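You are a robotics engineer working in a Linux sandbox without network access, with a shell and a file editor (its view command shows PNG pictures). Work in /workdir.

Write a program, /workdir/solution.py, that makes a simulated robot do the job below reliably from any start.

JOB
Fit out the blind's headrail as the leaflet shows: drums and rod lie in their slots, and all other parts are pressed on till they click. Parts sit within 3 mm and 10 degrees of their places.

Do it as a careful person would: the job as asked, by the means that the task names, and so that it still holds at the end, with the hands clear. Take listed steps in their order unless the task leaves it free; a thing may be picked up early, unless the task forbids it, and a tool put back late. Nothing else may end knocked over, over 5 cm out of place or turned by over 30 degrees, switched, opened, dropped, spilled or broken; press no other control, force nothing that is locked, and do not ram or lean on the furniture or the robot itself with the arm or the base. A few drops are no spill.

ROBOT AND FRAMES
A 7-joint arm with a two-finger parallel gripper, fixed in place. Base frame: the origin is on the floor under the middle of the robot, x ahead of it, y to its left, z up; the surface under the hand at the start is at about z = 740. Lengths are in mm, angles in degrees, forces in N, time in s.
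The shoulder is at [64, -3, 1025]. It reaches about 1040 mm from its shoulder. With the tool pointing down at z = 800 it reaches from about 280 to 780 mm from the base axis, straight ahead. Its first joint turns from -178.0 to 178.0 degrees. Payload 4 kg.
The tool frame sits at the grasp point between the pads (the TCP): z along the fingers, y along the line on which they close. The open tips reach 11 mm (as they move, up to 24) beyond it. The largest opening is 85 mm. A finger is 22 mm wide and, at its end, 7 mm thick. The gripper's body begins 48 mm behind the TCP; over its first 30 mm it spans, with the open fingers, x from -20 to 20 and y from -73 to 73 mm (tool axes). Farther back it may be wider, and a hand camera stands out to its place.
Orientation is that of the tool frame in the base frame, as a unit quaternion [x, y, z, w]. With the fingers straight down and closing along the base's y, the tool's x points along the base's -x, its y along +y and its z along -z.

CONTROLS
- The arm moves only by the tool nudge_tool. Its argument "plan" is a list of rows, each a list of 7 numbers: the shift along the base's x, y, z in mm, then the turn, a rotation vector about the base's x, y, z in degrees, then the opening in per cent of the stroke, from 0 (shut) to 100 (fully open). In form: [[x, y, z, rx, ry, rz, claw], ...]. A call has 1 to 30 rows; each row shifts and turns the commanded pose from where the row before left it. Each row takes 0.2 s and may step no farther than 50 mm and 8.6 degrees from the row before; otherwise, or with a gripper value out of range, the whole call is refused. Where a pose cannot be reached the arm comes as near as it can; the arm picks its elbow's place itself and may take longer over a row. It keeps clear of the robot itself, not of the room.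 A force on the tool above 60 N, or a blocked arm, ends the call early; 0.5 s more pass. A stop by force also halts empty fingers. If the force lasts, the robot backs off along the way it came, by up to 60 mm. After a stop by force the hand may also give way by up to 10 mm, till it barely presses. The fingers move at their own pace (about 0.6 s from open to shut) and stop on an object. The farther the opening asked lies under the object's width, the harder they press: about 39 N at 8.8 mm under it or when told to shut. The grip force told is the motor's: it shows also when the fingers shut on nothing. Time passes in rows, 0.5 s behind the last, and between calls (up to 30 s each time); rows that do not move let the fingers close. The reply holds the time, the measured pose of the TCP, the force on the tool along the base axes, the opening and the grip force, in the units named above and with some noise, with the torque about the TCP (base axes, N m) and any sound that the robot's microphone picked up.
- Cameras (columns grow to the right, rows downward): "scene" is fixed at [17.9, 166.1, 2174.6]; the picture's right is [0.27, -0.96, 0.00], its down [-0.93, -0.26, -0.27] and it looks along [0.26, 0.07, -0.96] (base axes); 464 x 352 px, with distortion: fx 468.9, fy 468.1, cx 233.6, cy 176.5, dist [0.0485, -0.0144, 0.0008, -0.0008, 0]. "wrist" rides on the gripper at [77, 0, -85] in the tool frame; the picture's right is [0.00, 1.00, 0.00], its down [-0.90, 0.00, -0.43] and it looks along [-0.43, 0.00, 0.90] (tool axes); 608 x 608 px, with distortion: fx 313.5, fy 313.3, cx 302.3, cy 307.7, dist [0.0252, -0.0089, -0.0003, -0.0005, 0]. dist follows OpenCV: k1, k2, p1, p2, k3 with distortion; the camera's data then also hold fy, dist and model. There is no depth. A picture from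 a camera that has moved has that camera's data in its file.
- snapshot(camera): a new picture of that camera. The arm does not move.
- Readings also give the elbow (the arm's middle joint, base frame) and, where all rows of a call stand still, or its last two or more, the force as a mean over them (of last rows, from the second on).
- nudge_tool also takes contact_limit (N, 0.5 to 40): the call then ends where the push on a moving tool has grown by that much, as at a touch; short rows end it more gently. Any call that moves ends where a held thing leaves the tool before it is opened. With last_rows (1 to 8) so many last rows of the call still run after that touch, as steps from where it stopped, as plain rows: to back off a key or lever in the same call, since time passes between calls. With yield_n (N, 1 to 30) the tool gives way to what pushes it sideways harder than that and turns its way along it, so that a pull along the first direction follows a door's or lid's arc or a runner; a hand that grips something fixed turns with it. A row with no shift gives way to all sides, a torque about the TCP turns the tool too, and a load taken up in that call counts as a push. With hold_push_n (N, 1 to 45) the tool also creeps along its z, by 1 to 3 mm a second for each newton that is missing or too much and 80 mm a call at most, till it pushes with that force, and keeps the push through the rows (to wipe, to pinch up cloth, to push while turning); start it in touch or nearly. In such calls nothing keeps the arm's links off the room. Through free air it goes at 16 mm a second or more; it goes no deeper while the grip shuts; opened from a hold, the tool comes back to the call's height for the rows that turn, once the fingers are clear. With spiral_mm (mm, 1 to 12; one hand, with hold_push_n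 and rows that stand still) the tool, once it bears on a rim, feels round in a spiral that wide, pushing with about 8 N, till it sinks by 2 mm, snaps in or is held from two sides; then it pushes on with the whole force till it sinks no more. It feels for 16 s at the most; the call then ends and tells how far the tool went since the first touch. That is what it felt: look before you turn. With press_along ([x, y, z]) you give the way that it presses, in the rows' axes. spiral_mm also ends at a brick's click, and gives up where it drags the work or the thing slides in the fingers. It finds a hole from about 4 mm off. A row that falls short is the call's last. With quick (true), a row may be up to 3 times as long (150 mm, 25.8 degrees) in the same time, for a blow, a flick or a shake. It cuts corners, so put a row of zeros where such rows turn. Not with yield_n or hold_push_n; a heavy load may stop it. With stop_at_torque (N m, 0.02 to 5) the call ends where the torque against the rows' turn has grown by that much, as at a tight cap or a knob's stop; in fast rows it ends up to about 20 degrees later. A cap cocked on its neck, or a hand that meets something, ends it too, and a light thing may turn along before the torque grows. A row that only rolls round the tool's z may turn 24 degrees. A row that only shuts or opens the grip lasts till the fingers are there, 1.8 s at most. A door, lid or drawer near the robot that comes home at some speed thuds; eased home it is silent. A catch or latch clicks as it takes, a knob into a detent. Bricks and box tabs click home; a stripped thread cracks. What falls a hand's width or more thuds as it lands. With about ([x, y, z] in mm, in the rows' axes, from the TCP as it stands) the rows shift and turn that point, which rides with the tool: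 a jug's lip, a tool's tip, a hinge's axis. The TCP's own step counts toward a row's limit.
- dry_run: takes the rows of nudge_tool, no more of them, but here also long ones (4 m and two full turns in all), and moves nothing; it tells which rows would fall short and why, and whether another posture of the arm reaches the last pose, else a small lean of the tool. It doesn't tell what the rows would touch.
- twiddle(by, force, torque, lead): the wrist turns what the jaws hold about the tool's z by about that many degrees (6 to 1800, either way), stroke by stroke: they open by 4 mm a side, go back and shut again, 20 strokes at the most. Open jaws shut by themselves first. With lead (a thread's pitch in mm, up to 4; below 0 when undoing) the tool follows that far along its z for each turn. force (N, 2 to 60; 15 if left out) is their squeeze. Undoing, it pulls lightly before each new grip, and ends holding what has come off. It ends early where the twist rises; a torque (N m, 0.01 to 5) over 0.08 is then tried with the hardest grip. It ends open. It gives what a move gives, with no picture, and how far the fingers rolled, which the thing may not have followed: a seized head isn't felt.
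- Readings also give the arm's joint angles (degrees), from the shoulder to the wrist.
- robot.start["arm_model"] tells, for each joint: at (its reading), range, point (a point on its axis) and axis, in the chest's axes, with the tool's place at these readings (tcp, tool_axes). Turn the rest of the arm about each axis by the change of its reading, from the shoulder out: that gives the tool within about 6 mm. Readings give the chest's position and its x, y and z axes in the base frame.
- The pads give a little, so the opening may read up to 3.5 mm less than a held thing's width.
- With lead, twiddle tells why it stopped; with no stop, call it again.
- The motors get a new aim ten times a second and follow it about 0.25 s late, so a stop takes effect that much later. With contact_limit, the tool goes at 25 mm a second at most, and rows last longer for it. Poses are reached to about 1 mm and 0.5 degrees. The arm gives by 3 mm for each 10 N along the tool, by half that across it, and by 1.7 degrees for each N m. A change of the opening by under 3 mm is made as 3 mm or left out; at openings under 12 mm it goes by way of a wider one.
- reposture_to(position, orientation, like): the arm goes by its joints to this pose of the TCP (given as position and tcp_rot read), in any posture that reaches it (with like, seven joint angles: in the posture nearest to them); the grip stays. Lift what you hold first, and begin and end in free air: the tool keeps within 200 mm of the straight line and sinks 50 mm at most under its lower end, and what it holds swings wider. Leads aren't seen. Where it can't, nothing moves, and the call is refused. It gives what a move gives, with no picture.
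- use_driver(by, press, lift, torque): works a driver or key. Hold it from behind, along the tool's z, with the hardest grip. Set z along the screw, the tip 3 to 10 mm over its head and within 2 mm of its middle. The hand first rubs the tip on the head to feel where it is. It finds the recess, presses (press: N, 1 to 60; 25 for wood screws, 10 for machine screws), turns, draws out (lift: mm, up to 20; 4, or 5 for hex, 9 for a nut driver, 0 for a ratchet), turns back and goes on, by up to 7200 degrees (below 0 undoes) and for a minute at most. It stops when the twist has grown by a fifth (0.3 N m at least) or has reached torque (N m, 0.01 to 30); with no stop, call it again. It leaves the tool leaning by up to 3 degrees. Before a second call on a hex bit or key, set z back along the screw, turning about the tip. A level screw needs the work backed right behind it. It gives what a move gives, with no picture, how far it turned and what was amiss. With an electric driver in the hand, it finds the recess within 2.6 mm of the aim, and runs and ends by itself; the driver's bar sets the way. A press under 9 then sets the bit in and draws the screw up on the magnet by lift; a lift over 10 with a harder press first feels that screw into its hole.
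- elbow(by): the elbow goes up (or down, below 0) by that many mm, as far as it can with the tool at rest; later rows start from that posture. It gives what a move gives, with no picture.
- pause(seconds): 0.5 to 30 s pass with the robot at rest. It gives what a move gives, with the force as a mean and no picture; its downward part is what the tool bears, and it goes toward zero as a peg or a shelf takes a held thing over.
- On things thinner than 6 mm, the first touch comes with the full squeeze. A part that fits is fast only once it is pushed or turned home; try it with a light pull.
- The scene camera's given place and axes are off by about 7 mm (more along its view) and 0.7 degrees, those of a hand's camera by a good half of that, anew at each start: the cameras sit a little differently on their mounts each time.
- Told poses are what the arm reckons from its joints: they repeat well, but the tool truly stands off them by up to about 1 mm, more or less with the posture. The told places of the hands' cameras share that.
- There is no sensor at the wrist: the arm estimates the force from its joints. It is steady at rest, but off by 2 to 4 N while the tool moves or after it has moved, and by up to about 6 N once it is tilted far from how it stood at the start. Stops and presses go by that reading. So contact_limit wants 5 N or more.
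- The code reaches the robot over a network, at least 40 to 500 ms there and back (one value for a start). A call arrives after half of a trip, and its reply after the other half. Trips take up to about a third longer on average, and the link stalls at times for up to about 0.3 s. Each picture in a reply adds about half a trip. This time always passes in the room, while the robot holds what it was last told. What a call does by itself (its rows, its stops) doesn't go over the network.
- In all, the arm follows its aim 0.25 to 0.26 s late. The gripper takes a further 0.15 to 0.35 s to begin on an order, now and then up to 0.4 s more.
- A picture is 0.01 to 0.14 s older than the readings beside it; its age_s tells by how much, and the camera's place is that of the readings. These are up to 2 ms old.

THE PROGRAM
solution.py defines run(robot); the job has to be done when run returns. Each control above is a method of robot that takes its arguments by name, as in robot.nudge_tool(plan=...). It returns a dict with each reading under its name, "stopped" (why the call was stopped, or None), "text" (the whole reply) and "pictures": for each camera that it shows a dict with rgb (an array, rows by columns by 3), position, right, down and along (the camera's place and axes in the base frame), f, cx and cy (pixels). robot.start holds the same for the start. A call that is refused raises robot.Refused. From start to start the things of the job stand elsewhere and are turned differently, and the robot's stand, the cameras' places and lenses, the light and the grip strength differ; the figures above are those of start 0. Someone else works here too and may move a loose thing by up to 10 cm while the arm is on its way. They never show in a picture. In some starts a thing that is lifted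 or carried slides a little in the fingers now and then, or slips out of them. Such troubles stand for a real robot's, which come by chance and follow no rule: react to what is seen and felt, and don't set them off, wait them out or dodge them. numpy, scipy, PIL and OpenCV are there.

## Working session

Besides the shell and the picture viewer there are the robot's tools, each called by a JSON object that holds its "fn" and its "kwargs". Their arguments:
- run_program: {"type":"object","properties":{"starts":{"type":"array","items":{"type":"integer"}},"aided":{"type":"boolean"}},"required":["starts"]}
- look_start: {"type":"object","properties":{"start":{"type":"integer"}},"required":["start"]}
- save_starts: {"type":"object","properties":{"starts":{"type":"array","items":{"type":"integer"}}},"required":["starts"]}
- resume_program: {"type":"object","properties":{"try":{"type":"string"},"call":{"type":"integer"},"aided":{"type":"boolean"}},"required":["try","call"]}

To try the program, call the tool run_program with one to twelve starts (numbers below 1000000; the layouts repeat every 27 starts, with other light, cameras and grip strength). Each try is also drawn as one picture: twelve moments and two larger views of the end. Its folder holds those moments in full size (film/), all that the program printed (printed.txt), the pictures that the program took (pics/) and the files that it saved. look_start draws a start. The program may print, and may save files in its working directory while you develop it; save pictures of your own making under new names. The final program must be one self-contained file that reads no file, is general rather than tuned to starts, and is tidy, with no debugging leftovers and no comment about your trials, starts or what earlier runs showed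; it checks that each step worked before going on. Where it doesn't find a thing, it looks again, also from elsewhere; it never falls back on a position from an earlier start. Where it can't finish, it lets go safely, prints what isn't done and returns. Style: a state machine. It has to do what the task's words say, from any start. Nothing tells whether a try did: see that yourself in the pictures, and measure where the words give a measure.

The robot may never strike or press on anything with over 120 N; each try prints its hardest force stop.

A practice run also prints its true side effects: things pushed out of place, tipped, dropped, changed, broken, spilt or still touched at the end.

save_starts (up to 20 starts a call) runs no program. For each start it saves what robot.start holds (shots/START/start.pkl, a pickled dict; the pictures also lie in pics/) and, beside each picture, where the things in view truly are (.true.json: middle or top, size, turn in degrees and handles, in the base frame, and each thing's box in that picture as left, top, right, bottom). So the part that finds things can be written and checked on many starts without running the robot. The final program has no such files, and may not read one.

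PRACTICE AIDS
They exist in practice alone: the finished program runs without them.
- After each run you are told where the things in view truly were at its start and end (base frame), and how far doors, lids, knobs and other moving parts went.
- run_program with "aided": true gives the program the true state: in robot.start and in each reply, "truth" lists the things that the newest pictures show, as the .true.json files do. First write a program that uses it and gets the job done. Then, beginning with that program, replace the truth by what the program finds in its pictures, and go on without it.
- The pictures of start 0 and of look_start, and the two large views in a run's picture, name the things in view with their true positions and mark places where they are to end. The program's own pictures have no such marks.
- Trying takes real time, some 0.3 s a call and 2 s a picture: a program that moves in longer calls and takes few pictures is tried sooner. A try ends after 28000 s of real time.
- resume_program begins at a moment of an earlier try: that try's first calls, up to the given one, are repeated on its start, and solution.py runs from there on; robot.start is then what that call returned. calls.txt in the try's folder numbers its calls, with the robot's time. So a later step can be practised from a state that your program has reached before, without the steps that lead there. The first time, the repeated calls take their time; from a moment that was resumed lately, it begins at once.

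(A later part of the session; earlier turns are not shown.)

```bash
cd /workdir; cat src/20_view.py src/30_scene.py
```

```text
# ------------------------------------------------------------------------------------ pictures

def camera_pose(picture):
    return frame(picture['position'], picture['along'], np.array(picture['right'], float))


class Mount:
    """Where the hand camera sits in the tool's frame: as told, and as calibrated."""

    def __init__(self, tool, picture):
        self.told = inv(tool) @ camera_pose(picture)
        self.pose = self.told.copy()


class View:
    """A picture freed of distortion. Views of the hand camera follow its calibration."""

    def __init__(self, picture, mount=None, opening=None):
        self.focal = np.array([picture['f'], picture.get('fy', picture['f'])])
        self.centre = np.array([picture['cx'], picture['cy']])
        lens = np.vstack([np.c_[np.diag(self.focal), self.centre], Z])
        rgb = np.asarray(picture['rgb'], np.uint8)
        self.size = rgb.shape[1::-1]
        maps = cv2.initUndistortRectifyMap(lens, np.array(picture.get('dist', np.zeros(5)), float),
                                           None, lens, self.size, cv2.CV_32FC1)
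        self.rgb = cv2.remap(rgb, *maps, cv2.INTER_CUBIC, borderMode=cv2.BORDER_REPLICATE)
        self.told, self.mount, self.opening = camera_pose(picture), mount, opening
        self.tool = self.told @ inv(mount.told) if mount else None

    @property
    def pose(self):
        return self.tool @ self.mount.pose if self.mount else self.told

    @property
    def eye(self):
        return self.pose[:3, 3]

    @property
    def hand(self):
        """The gripper as a list of bodies, that is, pairs of a shape and its pose."""
        return [(gripper_shape(round(self.opening, 1)), self.tool)] if self.mount else []

    def tone(self):
        return cv2.GaussianBlur(np.sqrt(self.rgb.astype(np.float32) / 255), (0, 0), 0.6)

    def soft(self):
        return cv2.GaussianBlur(self.tone.mean(2), (0, 0), 1.1)

    def logarithm(self):
        return np.log(cv2.GaussianBlur(self.rgb.astype(np.float32), (0, 0), 0.8) + 6)

    def local(self, points):
        pose = self.pose
        return (points - pose[:3, 3]) @ pose[:3, :3]

    def project(self, points):
        local = self.local(points)
        return local[..., :2] / np.maximum(local[..., 2:], 5) * self.focal + self.centre

    def rays(self, pixels):
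        plane = (np.asarray(pixels, float) - self.centre) / self.focal
        return np.insert(plane, 2, 1, axis=-1) @ self.pose[:3, :3].T

    def at_height(self, pixels, z):
        rays = self.rays(pixels)
        return self.eye + rays * (z - self.eye[2]) / np.minimum(rays[..., 2:], -1e-3)

    def frames(self, points, border=4):
        pixels = self.project(points)
        inside = (pixels > border) & (pixels < np.subtract(self.size, border + 1))
        return inside.all(-1) & (self.local(points)[..., 2] > 20)

    def shows(self, points, bodies=()):
        """Which points lie in the picture with none of these bodies before them."""
        shown = self.frames(points)
        for shape, pose in bodies:
            back = inv(pose)
            shown[shown] = ~shape.hides(apply(back, points[shown]), apply(back, self.eye))
        return shown

    def outline(self, piece, pose):
        """The convex outline of a piece in pixels, cut off just before the camera."""
        local = self.local(apply(pose, piece.reshape(-1, 3)))
        ahead, behind = local[local[:, 2] >= 10], local[local[:, 2] < 10]
        if not len(ahead):
            return None
        cuts = [a + (b - a) * (a[2] - 10) / (a[2] - b[2]) for a in ahead for b in behind]
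        local = np.vstack([ahead, *cuts])
        pixels = local[:, :2] / local[:, 2:] * self.focal + self.centre
        return cv2.convexHull(pixels.astype(np.float32))[:, 0]

    def cover(self, bodies, grow=0):
        """The pixels that these bodies cover."""
        mask = np.zeros(self.size[::-1], np.uint8)
        for shape, pose in bodies:
            for piece in shape.pieces:
                outline = self.outline(piece, pose)
                if outline is not None:
                    cv2.fillConvexPoly(mask, (outline * 8).round().astype(np.int32), 1, shift=3)
        return cv2.dilate(mask, np.ones((2 * grow + 1,) * 2, np.uint8)) > 0


def read(image, pixels, method=cv2.INTER_LINEAR):
    """An image's values at a 2-d array of pixel positions; 0 outside."""
    return cv2.remap(image, pixels.astype(np.float32), None, method)


# -------------------------------------------------------------------------------- edge fitting

class Edges:
    """The edges of a body that a view shows, matched with the steps of tone in the picture."""

    def __init__(self, view, shape, pose, others=(), within=np.inf, behind_hand=True):
        points, ways = shape.edges
        world = apply(pose, points)
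        keep = norm(world - view.eye, axis=1) < within
        keep[keep] = view.shows(world[keep], [(shape, pose), *others, *view.hand * behind_hand])
        self.view, self.points, self.ways = view, points[keep], ways[keep]

    def __len__(self):
        return len(self.points)

    def place(self, pose):
        """The points in the base frame and in the picture, and the edges' normals there."""
        world = apply(pose, self.points)
        pixels = self.view.project(world)
        along = self.view.project(world + self.ways @ pose[:3, :3].T) - pixels
        length = norm(along, axis=1) + 1e-9
        return world, pixels, np.c_[-along[:, 1], along[:, 0]] / length[:, None], length

    def match(self, pose, reach):
        """For each point: how far off the nearest strong step of tone lies, and its strength."""
        _, pixels, normals, _ = self.place(pose)
        steps = np.arange(-reach - 1.5, reach + 1.51, 0.5)
        line = pixels[:, None] + normals[:, None] * steps[:, None]
        aside = normals[:, None, ::-1] * [1, -1]
        profile = sum(read(self.view.tone, line + k * aside, cv2.INTER_CUBIC) for k in (-1, 0, 1)) / 3
        rise = norm(profile[:, 3:] - profile[:, :-3], axis=2)
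        steps = (steps[3:] + steps[:-3])[1:-1] / 2
        left, middle, right = rise[:, :-2], rise[:, 1:-1], rise[:, 2:]
        merit = np.minimum(middle, 0.15) * np.exp(-0.5 * (steps / (0.6 * reach)) ** 2)
        merit[(middle <= right) | (middle < left)] = 0
        best = np.arange(len(pixels)), merit.argmax(1)
        bend = np.minimum(left[best] - 2 * middle[best] + right[best], -1e-9)
        offsets = steps[best[1]] + 0.5 * np.clip(0.5 * (left[best] - right[best]) / bend, -1, 1)
        return offsets, np.where(merit[best] > 0, middle[best], 0)

    def equations(self, pose, reach):
        """The points, the pixels by which each moves across its edge per mm, offsets and weights."""
        world, pixels, normals, _ = self.place(pose)
        offsets, strength = self.match(pose, reach)
        view = self.view
        slope = np.c_[normals * view.focal, -(normals * (pixels - view.centre)).sum(1)]
        slope = (slope / view.local(world)[:, 2:]) @ view.pose[:3, :3].T
        return world, slope, offsets, np.clip((strength - 0.012) / 0.05, 0, 1)

    def sharpness(self, pose, offsets):
        """For each of many shifts of the body: how strongly the tone steps across its edges."""
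        world, _, normals, _ = self.place(pose)
        some = slice(None, None, len(world) // 400 + 1)
        pixels = self.view.project(world[some] + offsets[:, None])
        step = (read(self.view.soft, pixels + 2 * normals[some])
                - read(self.view.soft, pixels - 2 * normals[some]))
        return np.minimum(abs(step), 0.12).mean(1) * len(world)

    def support(self, pose):
        """For each point, from 0 to 1: how well the picture bears out the edge."""
        if not len(self):
            return np.zeros(0)
        offsets, strength = self.match(pose, 1.5)
        return np.clip((strength - 0.012) / 0.03, 0, 1) * np.exp(-0.5 * (offsets / 0.7) ** 2)


def jacobian(world, slope, pose):
    """Pixels of movement for a small shift and turn of a pose, in its own axes."""
    axes = pose[:3, :3]
    return np.c_[slope @ axes, np.radians(np.cross(world - pose[:3, 3], slope) @ axes)]


def robust_step(rows, offsets, weights, reach, strayed, spread):
    """The step that explains most offsets, for unknowns expected within a spread of 0."""
    prior = (0.8 / np.asarray(spread, float)) ** 2
    step = np.zeros(rows.shape[1])
    for scale in (0.6, 0.4, 0.3, 0.25, 0.25):
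        share = weights / (1 + ((offsets - rows @ step) / (scale * reach)) ** 2)
        step = np.linalg.solve(rows.T @ (rows * share[:, None]) + np.diag(prior),
                               rows.T @ (share * offsets) - prior * strayed)
    return step


def fit(views, shape, pose, spread, axes=None, others=(), reaches=(5, 3, 2, 1.5), within=np.inf):
    """Fit a body to the edges in some views. The spread tells how far it may be off in its six
    freedoms along these axes. Returns the pose and the support of its edges."""
    axes = np.eye(4) if axes is None else axes
    strayed, edges = np.zeros(6), []
    for count, reach in enumerate(reaches):
        if count % 2 == 0:
            edges = [e for e in (Edges(view, shape, pose, others, within) for view in views) if len(e)]
        if not edges:
            return pose, np.zeros(0)
        world, slope, offsets, weights = map(np.concatenate, zip(*[e.equations(pose, reach) for e in edges]))
        pivot = frame(apply(pose, shape.centre), axes[:3, 2], axes[:3, 0])
        step = robust_step(jacobian(world, slope, pivot), offsets, weights, reach, strayed, spread)
        strayed += step
        pose = pivot @ twist(step) @ inv(pivot) @ pose
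    return pose, np.concatenate([e.support(pose) for e in edges])


def seek(views, shape, poses, offsets, others=()):
    """Of some poses of a body, each under many shifts, the one whose edges are sharpest."""
    edges = [e for e in (Edges(view, shape, poses[len(poses) // 2], others) for view in views) if len(e)]
    if not edges:
        return poses[len(poses) // 2]
    scores = np.array([sum(e.sharpness(pose, offsets) for e in edges) for pose in poses])
    pose, offset = np.unravel_index(scores.argmax(), scores.shape)
    return shift(offsets[offset]) @ poses[pose]


# ------------------------------------------------------------------- finding the fixed things

def paleness(view):
    """The picture's blue, in which white stands out from wood; NaN on the gripper."""
    return np.where(view.cover(view.hand), np.nan, view.logarithm[..., 2]).astype(np.float32)


def search_bar(images, centre, cell, length, core, flank):
    """The likeliest level bar round a centre, and its score. The images are pairs of a view and
    values that are greater by 1 on the bar than beside it. Core and flank count cells across it."""
    half = 280
    axis = np.arange(-half, half) * cell
    points = (grid(axis, axis, [0]) + centre).reshape(2 * half, 2 * half, 3)
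    maps = [np.where(view.frames(points), read(image, view.project(points)), np.nan).astype(np.float32)
            for view, image in images]
    best = 0, None
    for angle in np.arange(0, 180, 0.4 * cell):
        warp = cv2.getRotationMatrix2D((half, half), angle, 1)
        contrast = np.zeros(points.shape[:2], np.float32)
        for image in maps:
            image = cv2.warpAffine(image, warp, image.shape, borderValue=np.nan)
            inside, outside = (sum(np.roll(image, k, 0) for k in rows) / len(rows) for rows in (core, (-1, 1)))
            ridge = inside - np.maximum(np.roll(outside, flank, 0), np.roll(outside, -flank, 0))
            contrast = np.fmax(contrast, np.minimum(ridge, 1))
        cells = length // cell
        score = 1.6 * cv2.blur(contrast, (cells, 1)) - 0.6 * cv2.blur(contrast, (cells + 40, 1))
        row, column = np.unravel_index(score.argmax(), score.shape)
        if score[row, column] > best[0]:
            back = cv2.invertAffineTransform(warp)
            y, x = (back @ [column, row, 1] - half) * cell
            best = score[row, column], frame(centre + [x, y, 0], Z, np.array([back[1, 0], back[0, 0], 0]))
    return best


def search_rail(views):
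    """The likeliest pose of the rail, with its front to the robot, or None."""
    score, bar = search_bar([(view, paleness(view) / 0.6) for view in views], Z * (TABLE + 35),
                            4, 2 * RAIL_END, (-4, -2, 0, 2, 4), 14)
    if score < 0.5:
        return None
    return raised(bar, -35) @ turn(Z * 180 * (bar[:3, 3] @ bar[:3, 1] < 0))


def search_leaflet(views, guess, across, along, angle, step):
    """The likeliest pose of the leaflet's pale board within these bounds of a guess."""
    foot, top = LEAFLET.pieces[0][1, :2]
    up, width = unit(top - foot), foot[0]
    rim = [(X * x, -up) for x in span(15 - width, width - 15, 25)]
    rim += [(X * x + top - foot, up) for x in span(15 - width, width - 15, 50)]
    rim += [(X * side * width + up * h, X * side) for side in (-1, 1) for h in span(15, 285, 25)]
    points, outward = map(np.array, zip(*rim))
    images = [paleness(view) for view in views]
    places = grid(span(-across, across, step), span(-along, along, step), [0]) @ guess[:3, :3].T
    poses, scores = [guess @ turn(Z * yaw) for yaw in span(-angle, angle, 0.3 * step)], []
    for pose in poses:
        contrast = np.zeros((len(places), len(points)), np.float32)
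        inner, outer = (apply(pose, points + side * outward) + places[:, None] for side in (-step, step))
        for view, image in zip(views, images):
            rise = read(image, view.project(inner)) - read(image, view.project(outer))
            rise = np.where(view.frames(inner) & view.frames(outer), np.nan_to_num(rise), 0)
            contrast += np.clip(rise / 0.5, -0.5, 1)
        scores.append(np.minimum(contrast, 1.5).mean(1))
    yaw, place = np.unravel_index(np.argmax(scores), np.shape(scores))
    return shift(places[place]) @ poses[yaw]


def pad_edges(view):
    return Edges(view, Shape(pad_pieces(view.opening)), view.tool, behind_hand=False)


def locate_pads(views):
    """Shift the hand camera to where the pads appear as they do in these views."""
    shifts = grid(*[span(-18, 18, 1.4)] * 3)
    score = sum(pad_edges(view).sharpness(view.tool, -shifts @ view.tool[:3, :3].T) for view in views)
    views[0].mount.pose = shift(shifts[score.argmax()]) @ views[0].mount.pose


def calibrate(views, rail, others=(), reaches=(5, 3, 2, 1.5, 1.5)):
    """Fit the hand camera's mount and the rail to the rail's and the pads' edges in some views,
    each of which may be a little off by itself. Returns the rail's pose and its edges' support."""
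    mount, count = views[0].mount, len(views)
    spread = np.r_[[10] * 3, [0.7] * 3, 50, 50, 0.5, 0.05, 0.05, 10, [0.3] * 3 * count]
    strayed = np.zeros(len(spread))
    for reach in reaches:
        strayed[:6] = difference(np.eye(4), inv(mount.told) @ mount.pose)
        strayed[8] = rail[2, 3] - TABLE
        strayed[9:11] = np.degrees([rail[2, 1], -rail[2, 0]])
        blocks = []
        for number, view in enumerate(views):
            for edges, pose in ((Edges(view, RAIL, rail, others), rail), (pad_edges(view), view.tool)):
                if len(edges):
                    world, slope, offsets, weights = edges.equations(pose, reach)
                    rows = np.zeros((len(world), len(spread)))
                    rows[:, :6] = -jacobian(world, slope, view.pose)
                    if pose is rail:
                        rows[:, 6:12] = jacobian(world, slope, rail)
                        rows[:, 12 + 3 * number:15 + 3 * number] = slope
                    blocks.append((rows, offsets, weights * (0.3 if pose is rail else 1 / count)))
        step = robust_step(*map(np.concatenate, zip(*blocks)), reach, strayed, spread)
        mount.pose = mount.pose @ twist(step[:6])
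        rail = rail @ twist(step[6:12])
    return rail, np.concatenate([Edges(view, RAIL, rail, others).support(rail) for view in views])
```

```bash
cd /workdir; cat src/40_parts.py src/45_heights.py
```

```text
# --------------------------------------------------------------------------- finding the parts

@dataclass(eq=False)
class Kind:
    """A kind of part."""
    name: str
    shape: Shape
    colour: tuple               # some tints, see likeness()
    seats: list                 # where its origin belongs, in the rail's frame
    reversible: bool = True     # it may be turned by half a turn about its z
    pressed: bool = True        # it clicks home
    leeway: float = 96          # a greater turn in the fingers could not be told by sight
    least_edges: float = 0.45   # the share of its edges that shows in the fingers in any light

    @property
    def symmetries(self):
        return [np.eye(4), turn(Z * 180)][:1 + self.reversible]

    def weight_centre(self):
        volumes = [ConvexHull(piece.reshape(-1, 3)).volume for piece in self.shape.pieces]
        return np.average([piece.mean((0, 1)) for piece in self.shape.pieces], 0, volumes)

    def ups(self):
        """Its own axes that point up when it rests on a level top."""
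        hull, ups = ConvexHull(self.shape.corners), []
        for plane in hull.equations:
            if all(angle_between(-plane[:3], up) > 2 for up in ups):
                foot = hull.points[hull.points @ plane[:3] + plane[3] > -0.01]
                flat = self.resting(-plane[:3])
                outline = cv2.convexHull(apply(flat, foot)[:, :2].astype(np.float32))
                if cv2.pointPolygonTest(outline, apply(flat, self.weight_centre)[:2], True) > 1.2:
                    ups.append(-plane[:3])
        return ups

    def distinct_ups(self):
        return [up for k, up in enumerate(self.ups) if not self.reversible
                or all(angle_between(up * [-1, -1, 1], other) > 2 for other in self.ups[:k])]

    def resting(self, up):
        """Its pose with this axis up, its middle over the origin and its underside at z = 0."""
        pose = inv(frame(np.zeros(3), up, X if abs(up[0]) < 0.9 else Z))
        middle = apply(pose, self.shape.centre)
        return shift(-middle[:2], -apply(pose, self.shape.corners)[:, 2].min()) @ pose


GREY = ((-.33, -.25, .28, .34, -.023, .045, .033, -.038, .029),
        (-.55, -.23, .26, .34, -.038, .046, .043, -.036, .030))
RED = ((-.30, .60, .10, .34, -.090, .111, .103, .038, .080),)
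YELLOW = ((.07, -.12, -.11, .35, -.030, .029, .058, -.026, .048),)
BLUE = ((-.46, -.52, .67, .46, -.026, .109, -.009, -.065, .046),)
GREEN = ((-.10, -.63, -.10, .35, .015, .080, .080, .034, .040),)
ORANGE = ((-.32, .21, -.68, .47, -.094, .037, .228, -.102, .153),)
WOOD = ((-.47, .00, .01, .31, -.026, .034, .064, -.042, .040),
        (-.02, -.02, .04, .16, -.031, .032, .042, -.039, .033))
FIXTURES = ((.28, -.21, .20, .27, -.018, .033, .040, -.031, .032),
            (.00, -.05, -.06, .34, -.035, .035, .042, -.046, .052))
COLOURS = [RED, BLUE, GREEN, ORANGE, YELLOW, GREY]

CRADLE = Kind('drum cradle', cradle_shape(), GREY, [(x, 0, RAIL_FLOOR) for x in DRUM_SEATS])
GEAR = Kind('tilt gear', gear_shape(), GREY, [(GEAR_SEAT, 0, RAIL_FLOOR)], reversible=False)
LOCK = Kind('cord lock', lock_shape(), RED, [(LOCK_SEAT, 0, RAIL_FLOOR)])
DRUM = Kind('ladder drum', drum_shape(), YELLOW, [(x, 0, RAIL_FLOOR + 8.2) for x in DRUM_SEATS],
            pressed=False, leeway=20, least_edges=0.28)
ROD = Kind('tilt rod', Shape([box(-217, 217, -2.95, 2.95, 0, 5.9)], 3), GREY, [(-12.5, 0, RAIL_FLOOR + 18.5)],
           pressed=False, leeway=0)
CLIP = Kind('drum clip', clip_shape(), BLUE, [(x, 0, RAIL_FLOOR + 17.3) for x in DRUM_SEATS])
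BRACE = Kind('end brace', brace_shape(), GREEN, [(x, 0, RAIL_FLOOR) for x in BRACE_SEATS])
HOOK = Kind('valance hook', hook_shape(), ORANGE, [(x, -26.8, RAIL_TOP - 18) for x in HOOK_SEATS],
            reversible=False)
ORDER = [CRADLE, GEAR, LOCK, DRUM, ROD, CLIP, BRACE, HOOK]
SMALL = [kind for kind in ORDER if kind is not ROD]

ON_TABLE = (5, 5, 0.05, 0.01, 0.01, 15)     # how freely a part may be shifted and turned in a fit
AS_SEEN = (1, 1, 1, 1, 1, 1)
ANYHOW = (5, 5, 5, 10, 10, 10)
AS_GRIPPED = (1, 0.3, 0.4, 0.3, 0.4, 0.3)


@dataclass
class Match:
    """How well a picture bears out a part: a merit to compare, and two shares of at most 1."""
    merit: float
    edges: float
    colour: float
    shading: float = 0.0

    @property
    def good(self):
        return self.edges > 0.45 and self.colour > 0.15


@dataclass(eq=False)
class Part:
    kind: Kind
    pose: np.ndarray
    match: Match = None
    clarity: float = 0.0        # 1 if it was seen in full from 200 mm
    examined: bool = False      # all ways that it could lie were compared from near by
    rough: bool = False         # its pose is good enough to take it, but not to fit it
    seat: tuple = None          # the seat that it was put in

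    @property
    def body(self):
        return self.kind.shape, self.pose

    @property
    def middle(self):
        return apply(self.pose, self.kind.shape.centre)

    @property
    def up(self):
        return self.pose[2, :3]


def distinct(parts, tolerance=4):
    """The parts without those that lie nearly like an earlier one."""
    kept = []
    for part in parts:
        if all(norm(difference(part.pose @ symmetry, other.pose) * [1, 1, 1, 0.5, 0.5, 0.5]) > tolerance
               for other in kept if other.kind is part.kind for symmetry in part.kind.symmetries):
            kept.append(part)
    return kept


def likeness(image, tints):
    """The log likelihood of each pixel under the best of some tints. A pixel holds log brightness,
    red over green and blue over green, relative to the table; a tint is the mean of these and the
    lower triangle of their spread."""
    values = []
    for tint in tints:
        spread = np.zeros((3, 3))
        spread[np.tril_indices(3)] = tint[3:]
        whiten = np.c_[inv(spread), -inv(spread) @ tint[:3]]
        distance = cv2.transform(cv2.transform(image, whiten) ** 2, np.ones((1, 3)))
        values.append(-4.5 * np.log1p(distance / 6) - np.float32(np.log(spread.diagonal()).sum()))
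    return np.max(values, axis=0)


def disc(size):
    return cv2.getStructuringElement(cv2.MORPH_ELLIPSE, (2 * int(size / 2) + 1,) * 2)


class Window:
    """A piece of a view round a point, over which the image of a shape is slid."""

    def __init__(self, evidence, shape, spot, odds):
        self.view, self.shape, self.scale = evidence.view, shape, evidence.scale(spot)
        self.pixel, self.zoom = self.view.project(spot), min(1.0, 0.7 / self.scale)
        self.half = int(1.4 * shape.radius * self.scale * self.zoom) + 2
        warp = np.c_[np.eye(2), (2 * self.half + 0.5) / self.zoom - self.pixel - 0.5]
        size = (int(round((4 * self.half + 1) / self.zoom)),) * 2
        image = np.dstack([cv2.warpAffine(image, warp, size) for image in (odds, evidence.grain)])
        image = cv2.resize(image, (4 * self.half + 1,) * 2, interpolation=cv2.INTER_AREA)
        self.image = cv2.GaussianBlur(image, (0, 0), 0.7)

    def cells(self, pixels):
        return (pixels - self.pixel) * self.zoom + self.half

    def scores(self, pose):
        """For each cell that the shape's middle is slid to: how well its outline fits the colours,
        and its edges those of the picture."""
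        view, shape = self.view, self.shape
        outline = np.zeros((2 * self.half + 1,) * 2, np.float32)
        for piece in shape.pieces:
            corners = self.cells(view.project(apply(pose, piece.reshape(-1, 3))))
            cv2.fillConvexPoly(outline, cv2.convexHull((corners * 8).round().astype(np.int32)), 1, shift=3)
        stencil = outline[..., None] * np.float32([0.25 / (self.scale * self.zoom) ** 2, 0, 0, 0])
        _, pixels, normals, length = Edges(view, shape, pose, behind_hand=False).place(pose)
        column, row = np.clip(self.cells(pixels).round().astype(int), 0, 2 * self.half).T
        across = np.c_[np.zeros(len(row)), np.ones(len(row)), normals ** 2 @ [1, -1], 2 * normals.prod(1)]
        np.add.at(stencil, (row, column), across * (length * shape.step / self.scale)[:, None])
        return cv2.matchTemplate(self.image, stencil, cv2.TM_CCORR)

    def slide(self, pose):
        """The best score of a pose when it is slid about at its height, and the pose there."""
        middle = apply(pose, self.shape.centre)
        _, score, _, cell = cv2.minMaxLoc(self.scores(shift(self.view.at_height(self.pixel, middle[2]) - middle) @ pose))
        place = self.view.at_height(self.pixel + np.subtract(cell, self.half) / self.zoom, middle[2])
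        return score, shift(place - middle) @ pose


def tumbled(kind, sights, spot, rail):
    """The likeliest poses of a part near a spot that lies anyhow, on the table or in the rail. The
    sights are pairs of evidence from different sides and its odds for the part's colour."""
    def search(turns, spot, reach, step):
        windows = [Window(evidence, kind.shape, spot, 0.5 * odds) for evidence, odds in sights]
        places = spot + grid(*[span(-reach, reach, step)] * 2, span(-reach, reach, 1.5 * step))
        inside = (abs(apply(inv(rail), places)[:, :2]) < (RAIL_END, RAIL_INSIDE)).all(1)
        heights = places[:, 2] - TABLE - RAIL_FLOOR * inside
        cells, found = [window.cells(window.view.project(places))[None] for window in windows], []
        for pose in turns:
            pose = shift(spot - apply(pose, kind.shape.centre)) @ pose
            scores = sum(read(window.scores(pose), at)[0] for window, at in zip(windows, cells))
            scores[heights < spot[2] - apply(pose, kind.shape.corners)[:, 2].min() - 4] = -np.inf
            found.append((scores.max(), Part(kind, shift(places[scores.argmax()] - spot) @ pose)))
        return [part for _, part in sorted(found, key=lambda guess: -guess[0])]

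    ups = [turn(Z * 137.5 * k) @ turn(Y * np.degrees(np.arccos(z))) for k, z in enumerate(span(-1, 1, 0.016))]
    turns = [rail @ turn(Z * yaw) @ up.T for up in ups for yaw in range(0, 360, 18)
             if up[0, 2] > -0.1 or not kind.reversible]
    nudges = [turn(vector) for vector in grid(*[(-6, 0, 6)] * 3)]
    return [search([nudge @ part.pose for nudge in nudges], part.middle, 4, 1)[0]
            for part in distinct(search(turns, np.r_[spot[:2], TABLE + 46], 34, 2)[:150], 7)[:24]]


class Evidence:
    """What a view tells of parts. Its odds run from -1 to 1 for each colour and pixel."""

    def __init__(self, view, wood, hidden, fixtures):
        self.view, self.hidden = view, hidden
        mix = np.array([[1 / 3] * 3, [1, -1, 0], [0, -1, 1]])
        image = cv2.transform(view.logarithm, np.c_[mix, -mix @ wood])
        ground = likeness(image, WOOD) + 1
        ground = np.where(fixtures, np.maximum(ground, likeness(image, FIXTURES)), ground)
        odds = [likeness(image, colour) - ground for colour in COLOURS]
        rival = np.maximum(np.max(odds, axis=0) - 2, 0)
        self.odds = {colour: np.clip((own - rival) / 2, -1, 1) * ~hidden for colour, own in zip(COLOURS, odds)}

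    def scale(self, point):
        """Pixels per mm at a point."""
        return self.view.focal[0] / max(self.view.local(point)[2], 20)

    def clarity(self, part):
        """How near and how fully the view would show a part: 1 for all of it from 200 mm."""
        view = self.view
        points = apply(part.pose, part.kind.shape.surface[0][::20])
        column, row = view.project(points[view.frames(points)]).round().astype(int).T
        share = (~self.hidden[row, column]).sum() / len(points)
        return share ** 2 * 200 / norm(part.middle - view.eye)

    def blobs(self, colour, explained):
        """The middles of the patches in a colour that nothing explains and that could be parts."""
        mask = ((self.odds[colour] > 0.2) & ~explained).astype(np.uint8)
        mask = cv2.morphologyEx(cv2.morphologyEx(mask, cv2.MORPH_OPEN, np.ones((2, 2))), cv2.MORPH_CLOSE, disc(5))
        widest = 70 * self.view.focal[0] / max(self.view.eye[2] - TABLE - 30, 100)
        vast = cv2.boxFilter(mask.astype(np.float32), -1, (int(widest),) * 2) > 0.9
        mask[cv2.dilate(vast.astype(np.uint8), np.ones((int(1.15 * widest),) * 2)) > 0] = 0
        _, _, stats, middles = cv2.connectedComponentsWithStats(mask)
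        areas = [area / self.scale(self.view.at_height(middle, TABLE + 15)) ** 2
                 for area, middle in zip(stats[1:, cv2.CC_STAT_AREA], middles[1:])]
        return [middles[k + 1] for k in np.argsort(areas)[::-1] if areas[k] > 130]

    def odds_left(self, colour, explained):
        return np.where(explained, np.minimum(self.odds[colour], 0), self.odds[colour])

    def stands_out(self, part, explained):
        """Whether a part's colour ends at its outline."""
        around = self.view.cover([part.body], 9) & ~self.view.cover([part.body], 4) & ~explained
        return (self.odds[part.kind.colour][around] > 0.2).sum() < 0.3 * around.sum()

    def grain(self):
        """How much the picture speaks for an edge, and for its direction at the doubled angle."""
        dx, dy = (cv2.Sobel(self.view.tone, cv2.CV_32F, *order, scale=1 / 8) for order in ((1, 0), (0, 1)))
        energy = (dx * dx + dy * dy).sum(2) + 0.02 ** 2
        return np.dstack([0.4 * (1 - 0.02 ** 2 / energy) - 0.2, (dx * dx - dy * dy).sum(2) / energy,
                          2 * (dx * dy).sum(2) / energy]).astype(np.float32)

    def judge(self, part, odds, others):
        """How well a part's edges, colour and shading match the picture."""
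        view, (shape, pose) = self.view, part.body
        edges = Edges(view, shape, pose, others)
        points, normals = apply(pose, shape.surface[0]), shape.surface[1] @ pose[:3, :3].T
        facing = (unit(view.eye - points) * normals).sum(1)
        seen = facing > 0.05
        seen[seen] = view.shows(points[seen], [part.body, *others, *view.hand])
        if seen.sum() < 20 or not len(edges):
            return Match(0, 0, 0)
        pixels = view.project(points[seen])[None]
        area = facing[seen] * shape.step ** 2
        colour = read(odds, pixels)[0] @ area
        length = edges.place(pose)[3] * shape.step / self.scale(part.middle)
        support = edges.support(pose)
        ways, light = shape.daylight
        sky = np.maximum(ways @ pose[2, :3], 0) @ light[:, seen]
        tone, weight = read(view.tone, pixels)[0].mean(1), np.sqrt(area)
        model = np.c_[np.ones(len(sky)), sky / 10, normals[seen, :2]] * weight[:, None]
        gains = np.linalg.solve(model.T @ model + np.diag([0, 1e-3, 0.05, 0.05]) * area.sum(),
                                model.T @ (tone * weight))
        unexplained = ((tone * weight - model @ gains) ** 2).sum() / area.sum()
        shading = np.sign(gains[1]) * np.log((np.cov(tone, aweights=area, bias=True) + 1e-4) / (unexplained + 1e-4))
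        merit = (support - 0.35) @ length + 0.25 * colour + 0.2 * area.sum() * shading
        return Match(merit, support @ length / length.sum(), colour / area.sum(), shading)

    def refine(self, part, others, spread=ON_TABLE, axes=None, odds=None):
        """The part fitted to the edges near where it is thought to be."""
        reaches = np.maximum(np.array([3, 2, 1, 0]) * min(self.scale(part.middle), 2.5), 1.5)
        part = Part(part.kind, fit([self.view], *part.body, spread, axes, others, reaches)[0])
        part.match = self.judge(part, self.odds[part.kind.colour] if odds is None else odds, others)
        return part

    def fitness(self, part, slides):
        """For each of many shifts of a part: how well its edges and its colour fit the picture."""
        view, (shape, pose) = self.view, part.body
        edges = Edges(view, shape, pose)
        points, normals = apply(pose, shape.surface[0][::6]), shape.surface[1][::6] @ pose[:3, :3].T
        facing = (unit(view.eye - points) * normals).sum(1)
        seen = facing > 0.1
        seen[seen] = view.shows(points[seen], [part.body])
        if not len(edges) or not seen.any():
            return np.full(len(slides), -np.inf)
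        world, _, across, length = edges.place(pose)
        weights = np.c_[np.ones(len(world)), across ** 2 @ [1, -1], 2 * across.prod(1)] * length[:, None]
        grain = (read(self.grain, view.project(world + slides[:, None])) * weights).sum((1, 2))
        colour = read(self.odds[part.kind.colour], view.project(points[seen] + slides[:, None])) @ facing[seen]
        return grain / self.scale(part.middle) + 0.6 * shape.step * colour

    def held_part(self, part, others):
        """A part in the fingers, searched for how it may have slid and turned between the pads."""
        view, tool = self.view, self.view.tool
        slides = apply(turn(Y * -32), grid(span(-14, 14, 0.6), [0], span(-12, 20, 2.7))) @ tool[:3, :3].T
        pivot, guesses = tool @ shift(0, 0, tip_depth(view.opening) - 10), []
        angles = np.r_[-96:-24:6, -24:25:4, 30:97:6]
        for angle in angles[abs(angles) <= part.kind.leeway]:
            pose = pivot @ turn(Y * angle) @ inv(pivot) @ part.pose
            score = self.fitness(Part(part.kind, pose), slides)
            guesses += [(score[k] - 0.2 * abs(angle), shift(slides[k]) @ pose) for k in np.argsort(score)[-4:]]
        unmoved = self.refine(part, others, AS_GRIPPED, tool)
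        poses = [unmoved.pose]
        for _, pose in sorted(guesses, key=lambda guess: -guess[0]):
            if len(poses) < 14 and all(norm(difference(pose, other)) > 4.5 for other in poses):
                poses.append(pose)
        size = (view.cover([unmoved.body]) & ~self.hidden).sum() + 1

        def score(seen):
            colour = self.odds[part.kind.colour][view.cover([seen.body])].sum() / size
            change = difference(part.pose, seen.pose)
            surprise = 0 if seen is unmoved else 0.04 + 0.001 * norm(change[3:])
            return seen.match.edges + 0.6 * colour - surprise - 0.004 * norm(seen.middle - part.middle)

        slid = (3, 0.3, 3, 0.3, min(6, part.kind.leeway + 0.1), 0.3)
        return max([unmoved] + [self.refine(Part(part.kind, pose), others, slid, tool) for pose in poses], key=score)

    def identify(self, kinds, pixel, others, explained):
        """Of some kinds of one colour, the parts at rest on the table that explain a blob, best first."""
        odds, guesses = self.odds_left(kinds[0].colour, explained), []
        for kind in kinds:
            window = Window(self, kind.shape, self.view.at_height(pixel, TABLE + 12), odds)
            for up in kind.distinct_ups:
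                circle, kept = 180 if kind.reversible and abs(up[2]) > 0.99 else 360, []
                slid = [window.slide(raised(turn(Z * yaw) @ kind.resting(up), TABLE)) for yaw in range(0, circle, 10)]
                for score, pose in sorted(slid, key=lambda guess: -guess[0]):
                    if len(kept) < circle / 90 and all(norm(difference(pose, k)[3:]) > 25 for k in kept):
                        kept.append(pose)
                        guesses.append((score, len(kept) == 1, Part(kind, pose)))
        guesses.sort(key=lambda guess: -guess[0])
        parts = sorted((self.refine(part, others, odds=odds) for rank, (_, first, part) in enumerate(guesses)
                        if rank < 8 or first and rank < 24), key=lambda part: -part.match.merit)
        parts += [self.refine(Part(part.kind, turned(part.pose, Z * yaw, part.middle)), others, odds=odds)
                  for part in parts[:3] for yaw in (-5, 5)]
        return distinct(sorted(parts, key=lambda part: -part.match.merit))

# ----------------------------------------------------------------------------------- obstacles

class Heights:
    """A map of the height of the table and of the bodies on it, round a point."""

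    def __init__(self, bodies, centre, size, cell, floor=TABLE):
        self.corner, self.cell = np.asarray(centre[:2]) - size / 2, cell
        self.top = np.full((int(size / cell) + 1,) * 2, floor, np.float32)
        self.grown = {}
        for shape, pose in bodies:
            if abs(apply(pose, shape.centre)[:2] - centre[:2]).max() < size / 2 + shape.radius:
                for piece, planes in zip(shape.pieces, shape.planes):
                    self.add(apply(pose, piece.reshape(-1, 3)), planes @ inv(pose))

    def add(self, corners, planes):
        cells = (corners[:, :2] - self.corner) / self.cell
        low = np.clip(np.floor(cells.min(0)), 0, len(self.top)).astype(int)
        high = np.clip(np.ceil(cells.max(0)) + 1, 0, len(self.top)).astype(int)
        if (high > low).all():
            mask = np.zeros(high - low, np.uint8)
            outline = cv2.convexHull(((cells - low)[:, ::-1] * 8).round().astype(np.int32))
            cv2.fillConvexPoly(mask, outline, 1, shift=3)
            places = (np.argwhere(mask) + low) * self.cell + self.corner
            roofs = planes[planes[:, 2] > 0.3]
            height = (-(places @ roofs[:, :2].T + roofs[:, 3]) / roofs[:, 2]).min(1, initial=corners[:, 2].max())
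            window = self.top[low[0]:high[0], low[1]:high[1]]
            window[mask > 0] = np.maximum(window[mask > 0], height)

    def at(self, values, points):
        cells = np.clip(((points[:, :2] - self.corner) / self.cell + 0.5).astype(int), 0, len(self.top) - 1)
        return values[cells[:, 0], cells[:, 1]]

    def gap(self, points, margin):
        """How far some points could sink before they come within a margin of something."""
        if margin not in self.grown:
            self.grown[margin] = cv2.dilate(self.top, disc(2 * round(margin / self.cell)))
        return (points[:, 2] - self.at(self.grown[margin], points)).min()

    def elbow_room(self, points):
        """How far each point lies from the nearest thing that stands on the table."""
        bare = (self.top <= TABLE).astype(np.uint8)
        return self.at(cv2.distanceTransform(bare, cv2.DIST_L2, 5), points) * self.cell
```

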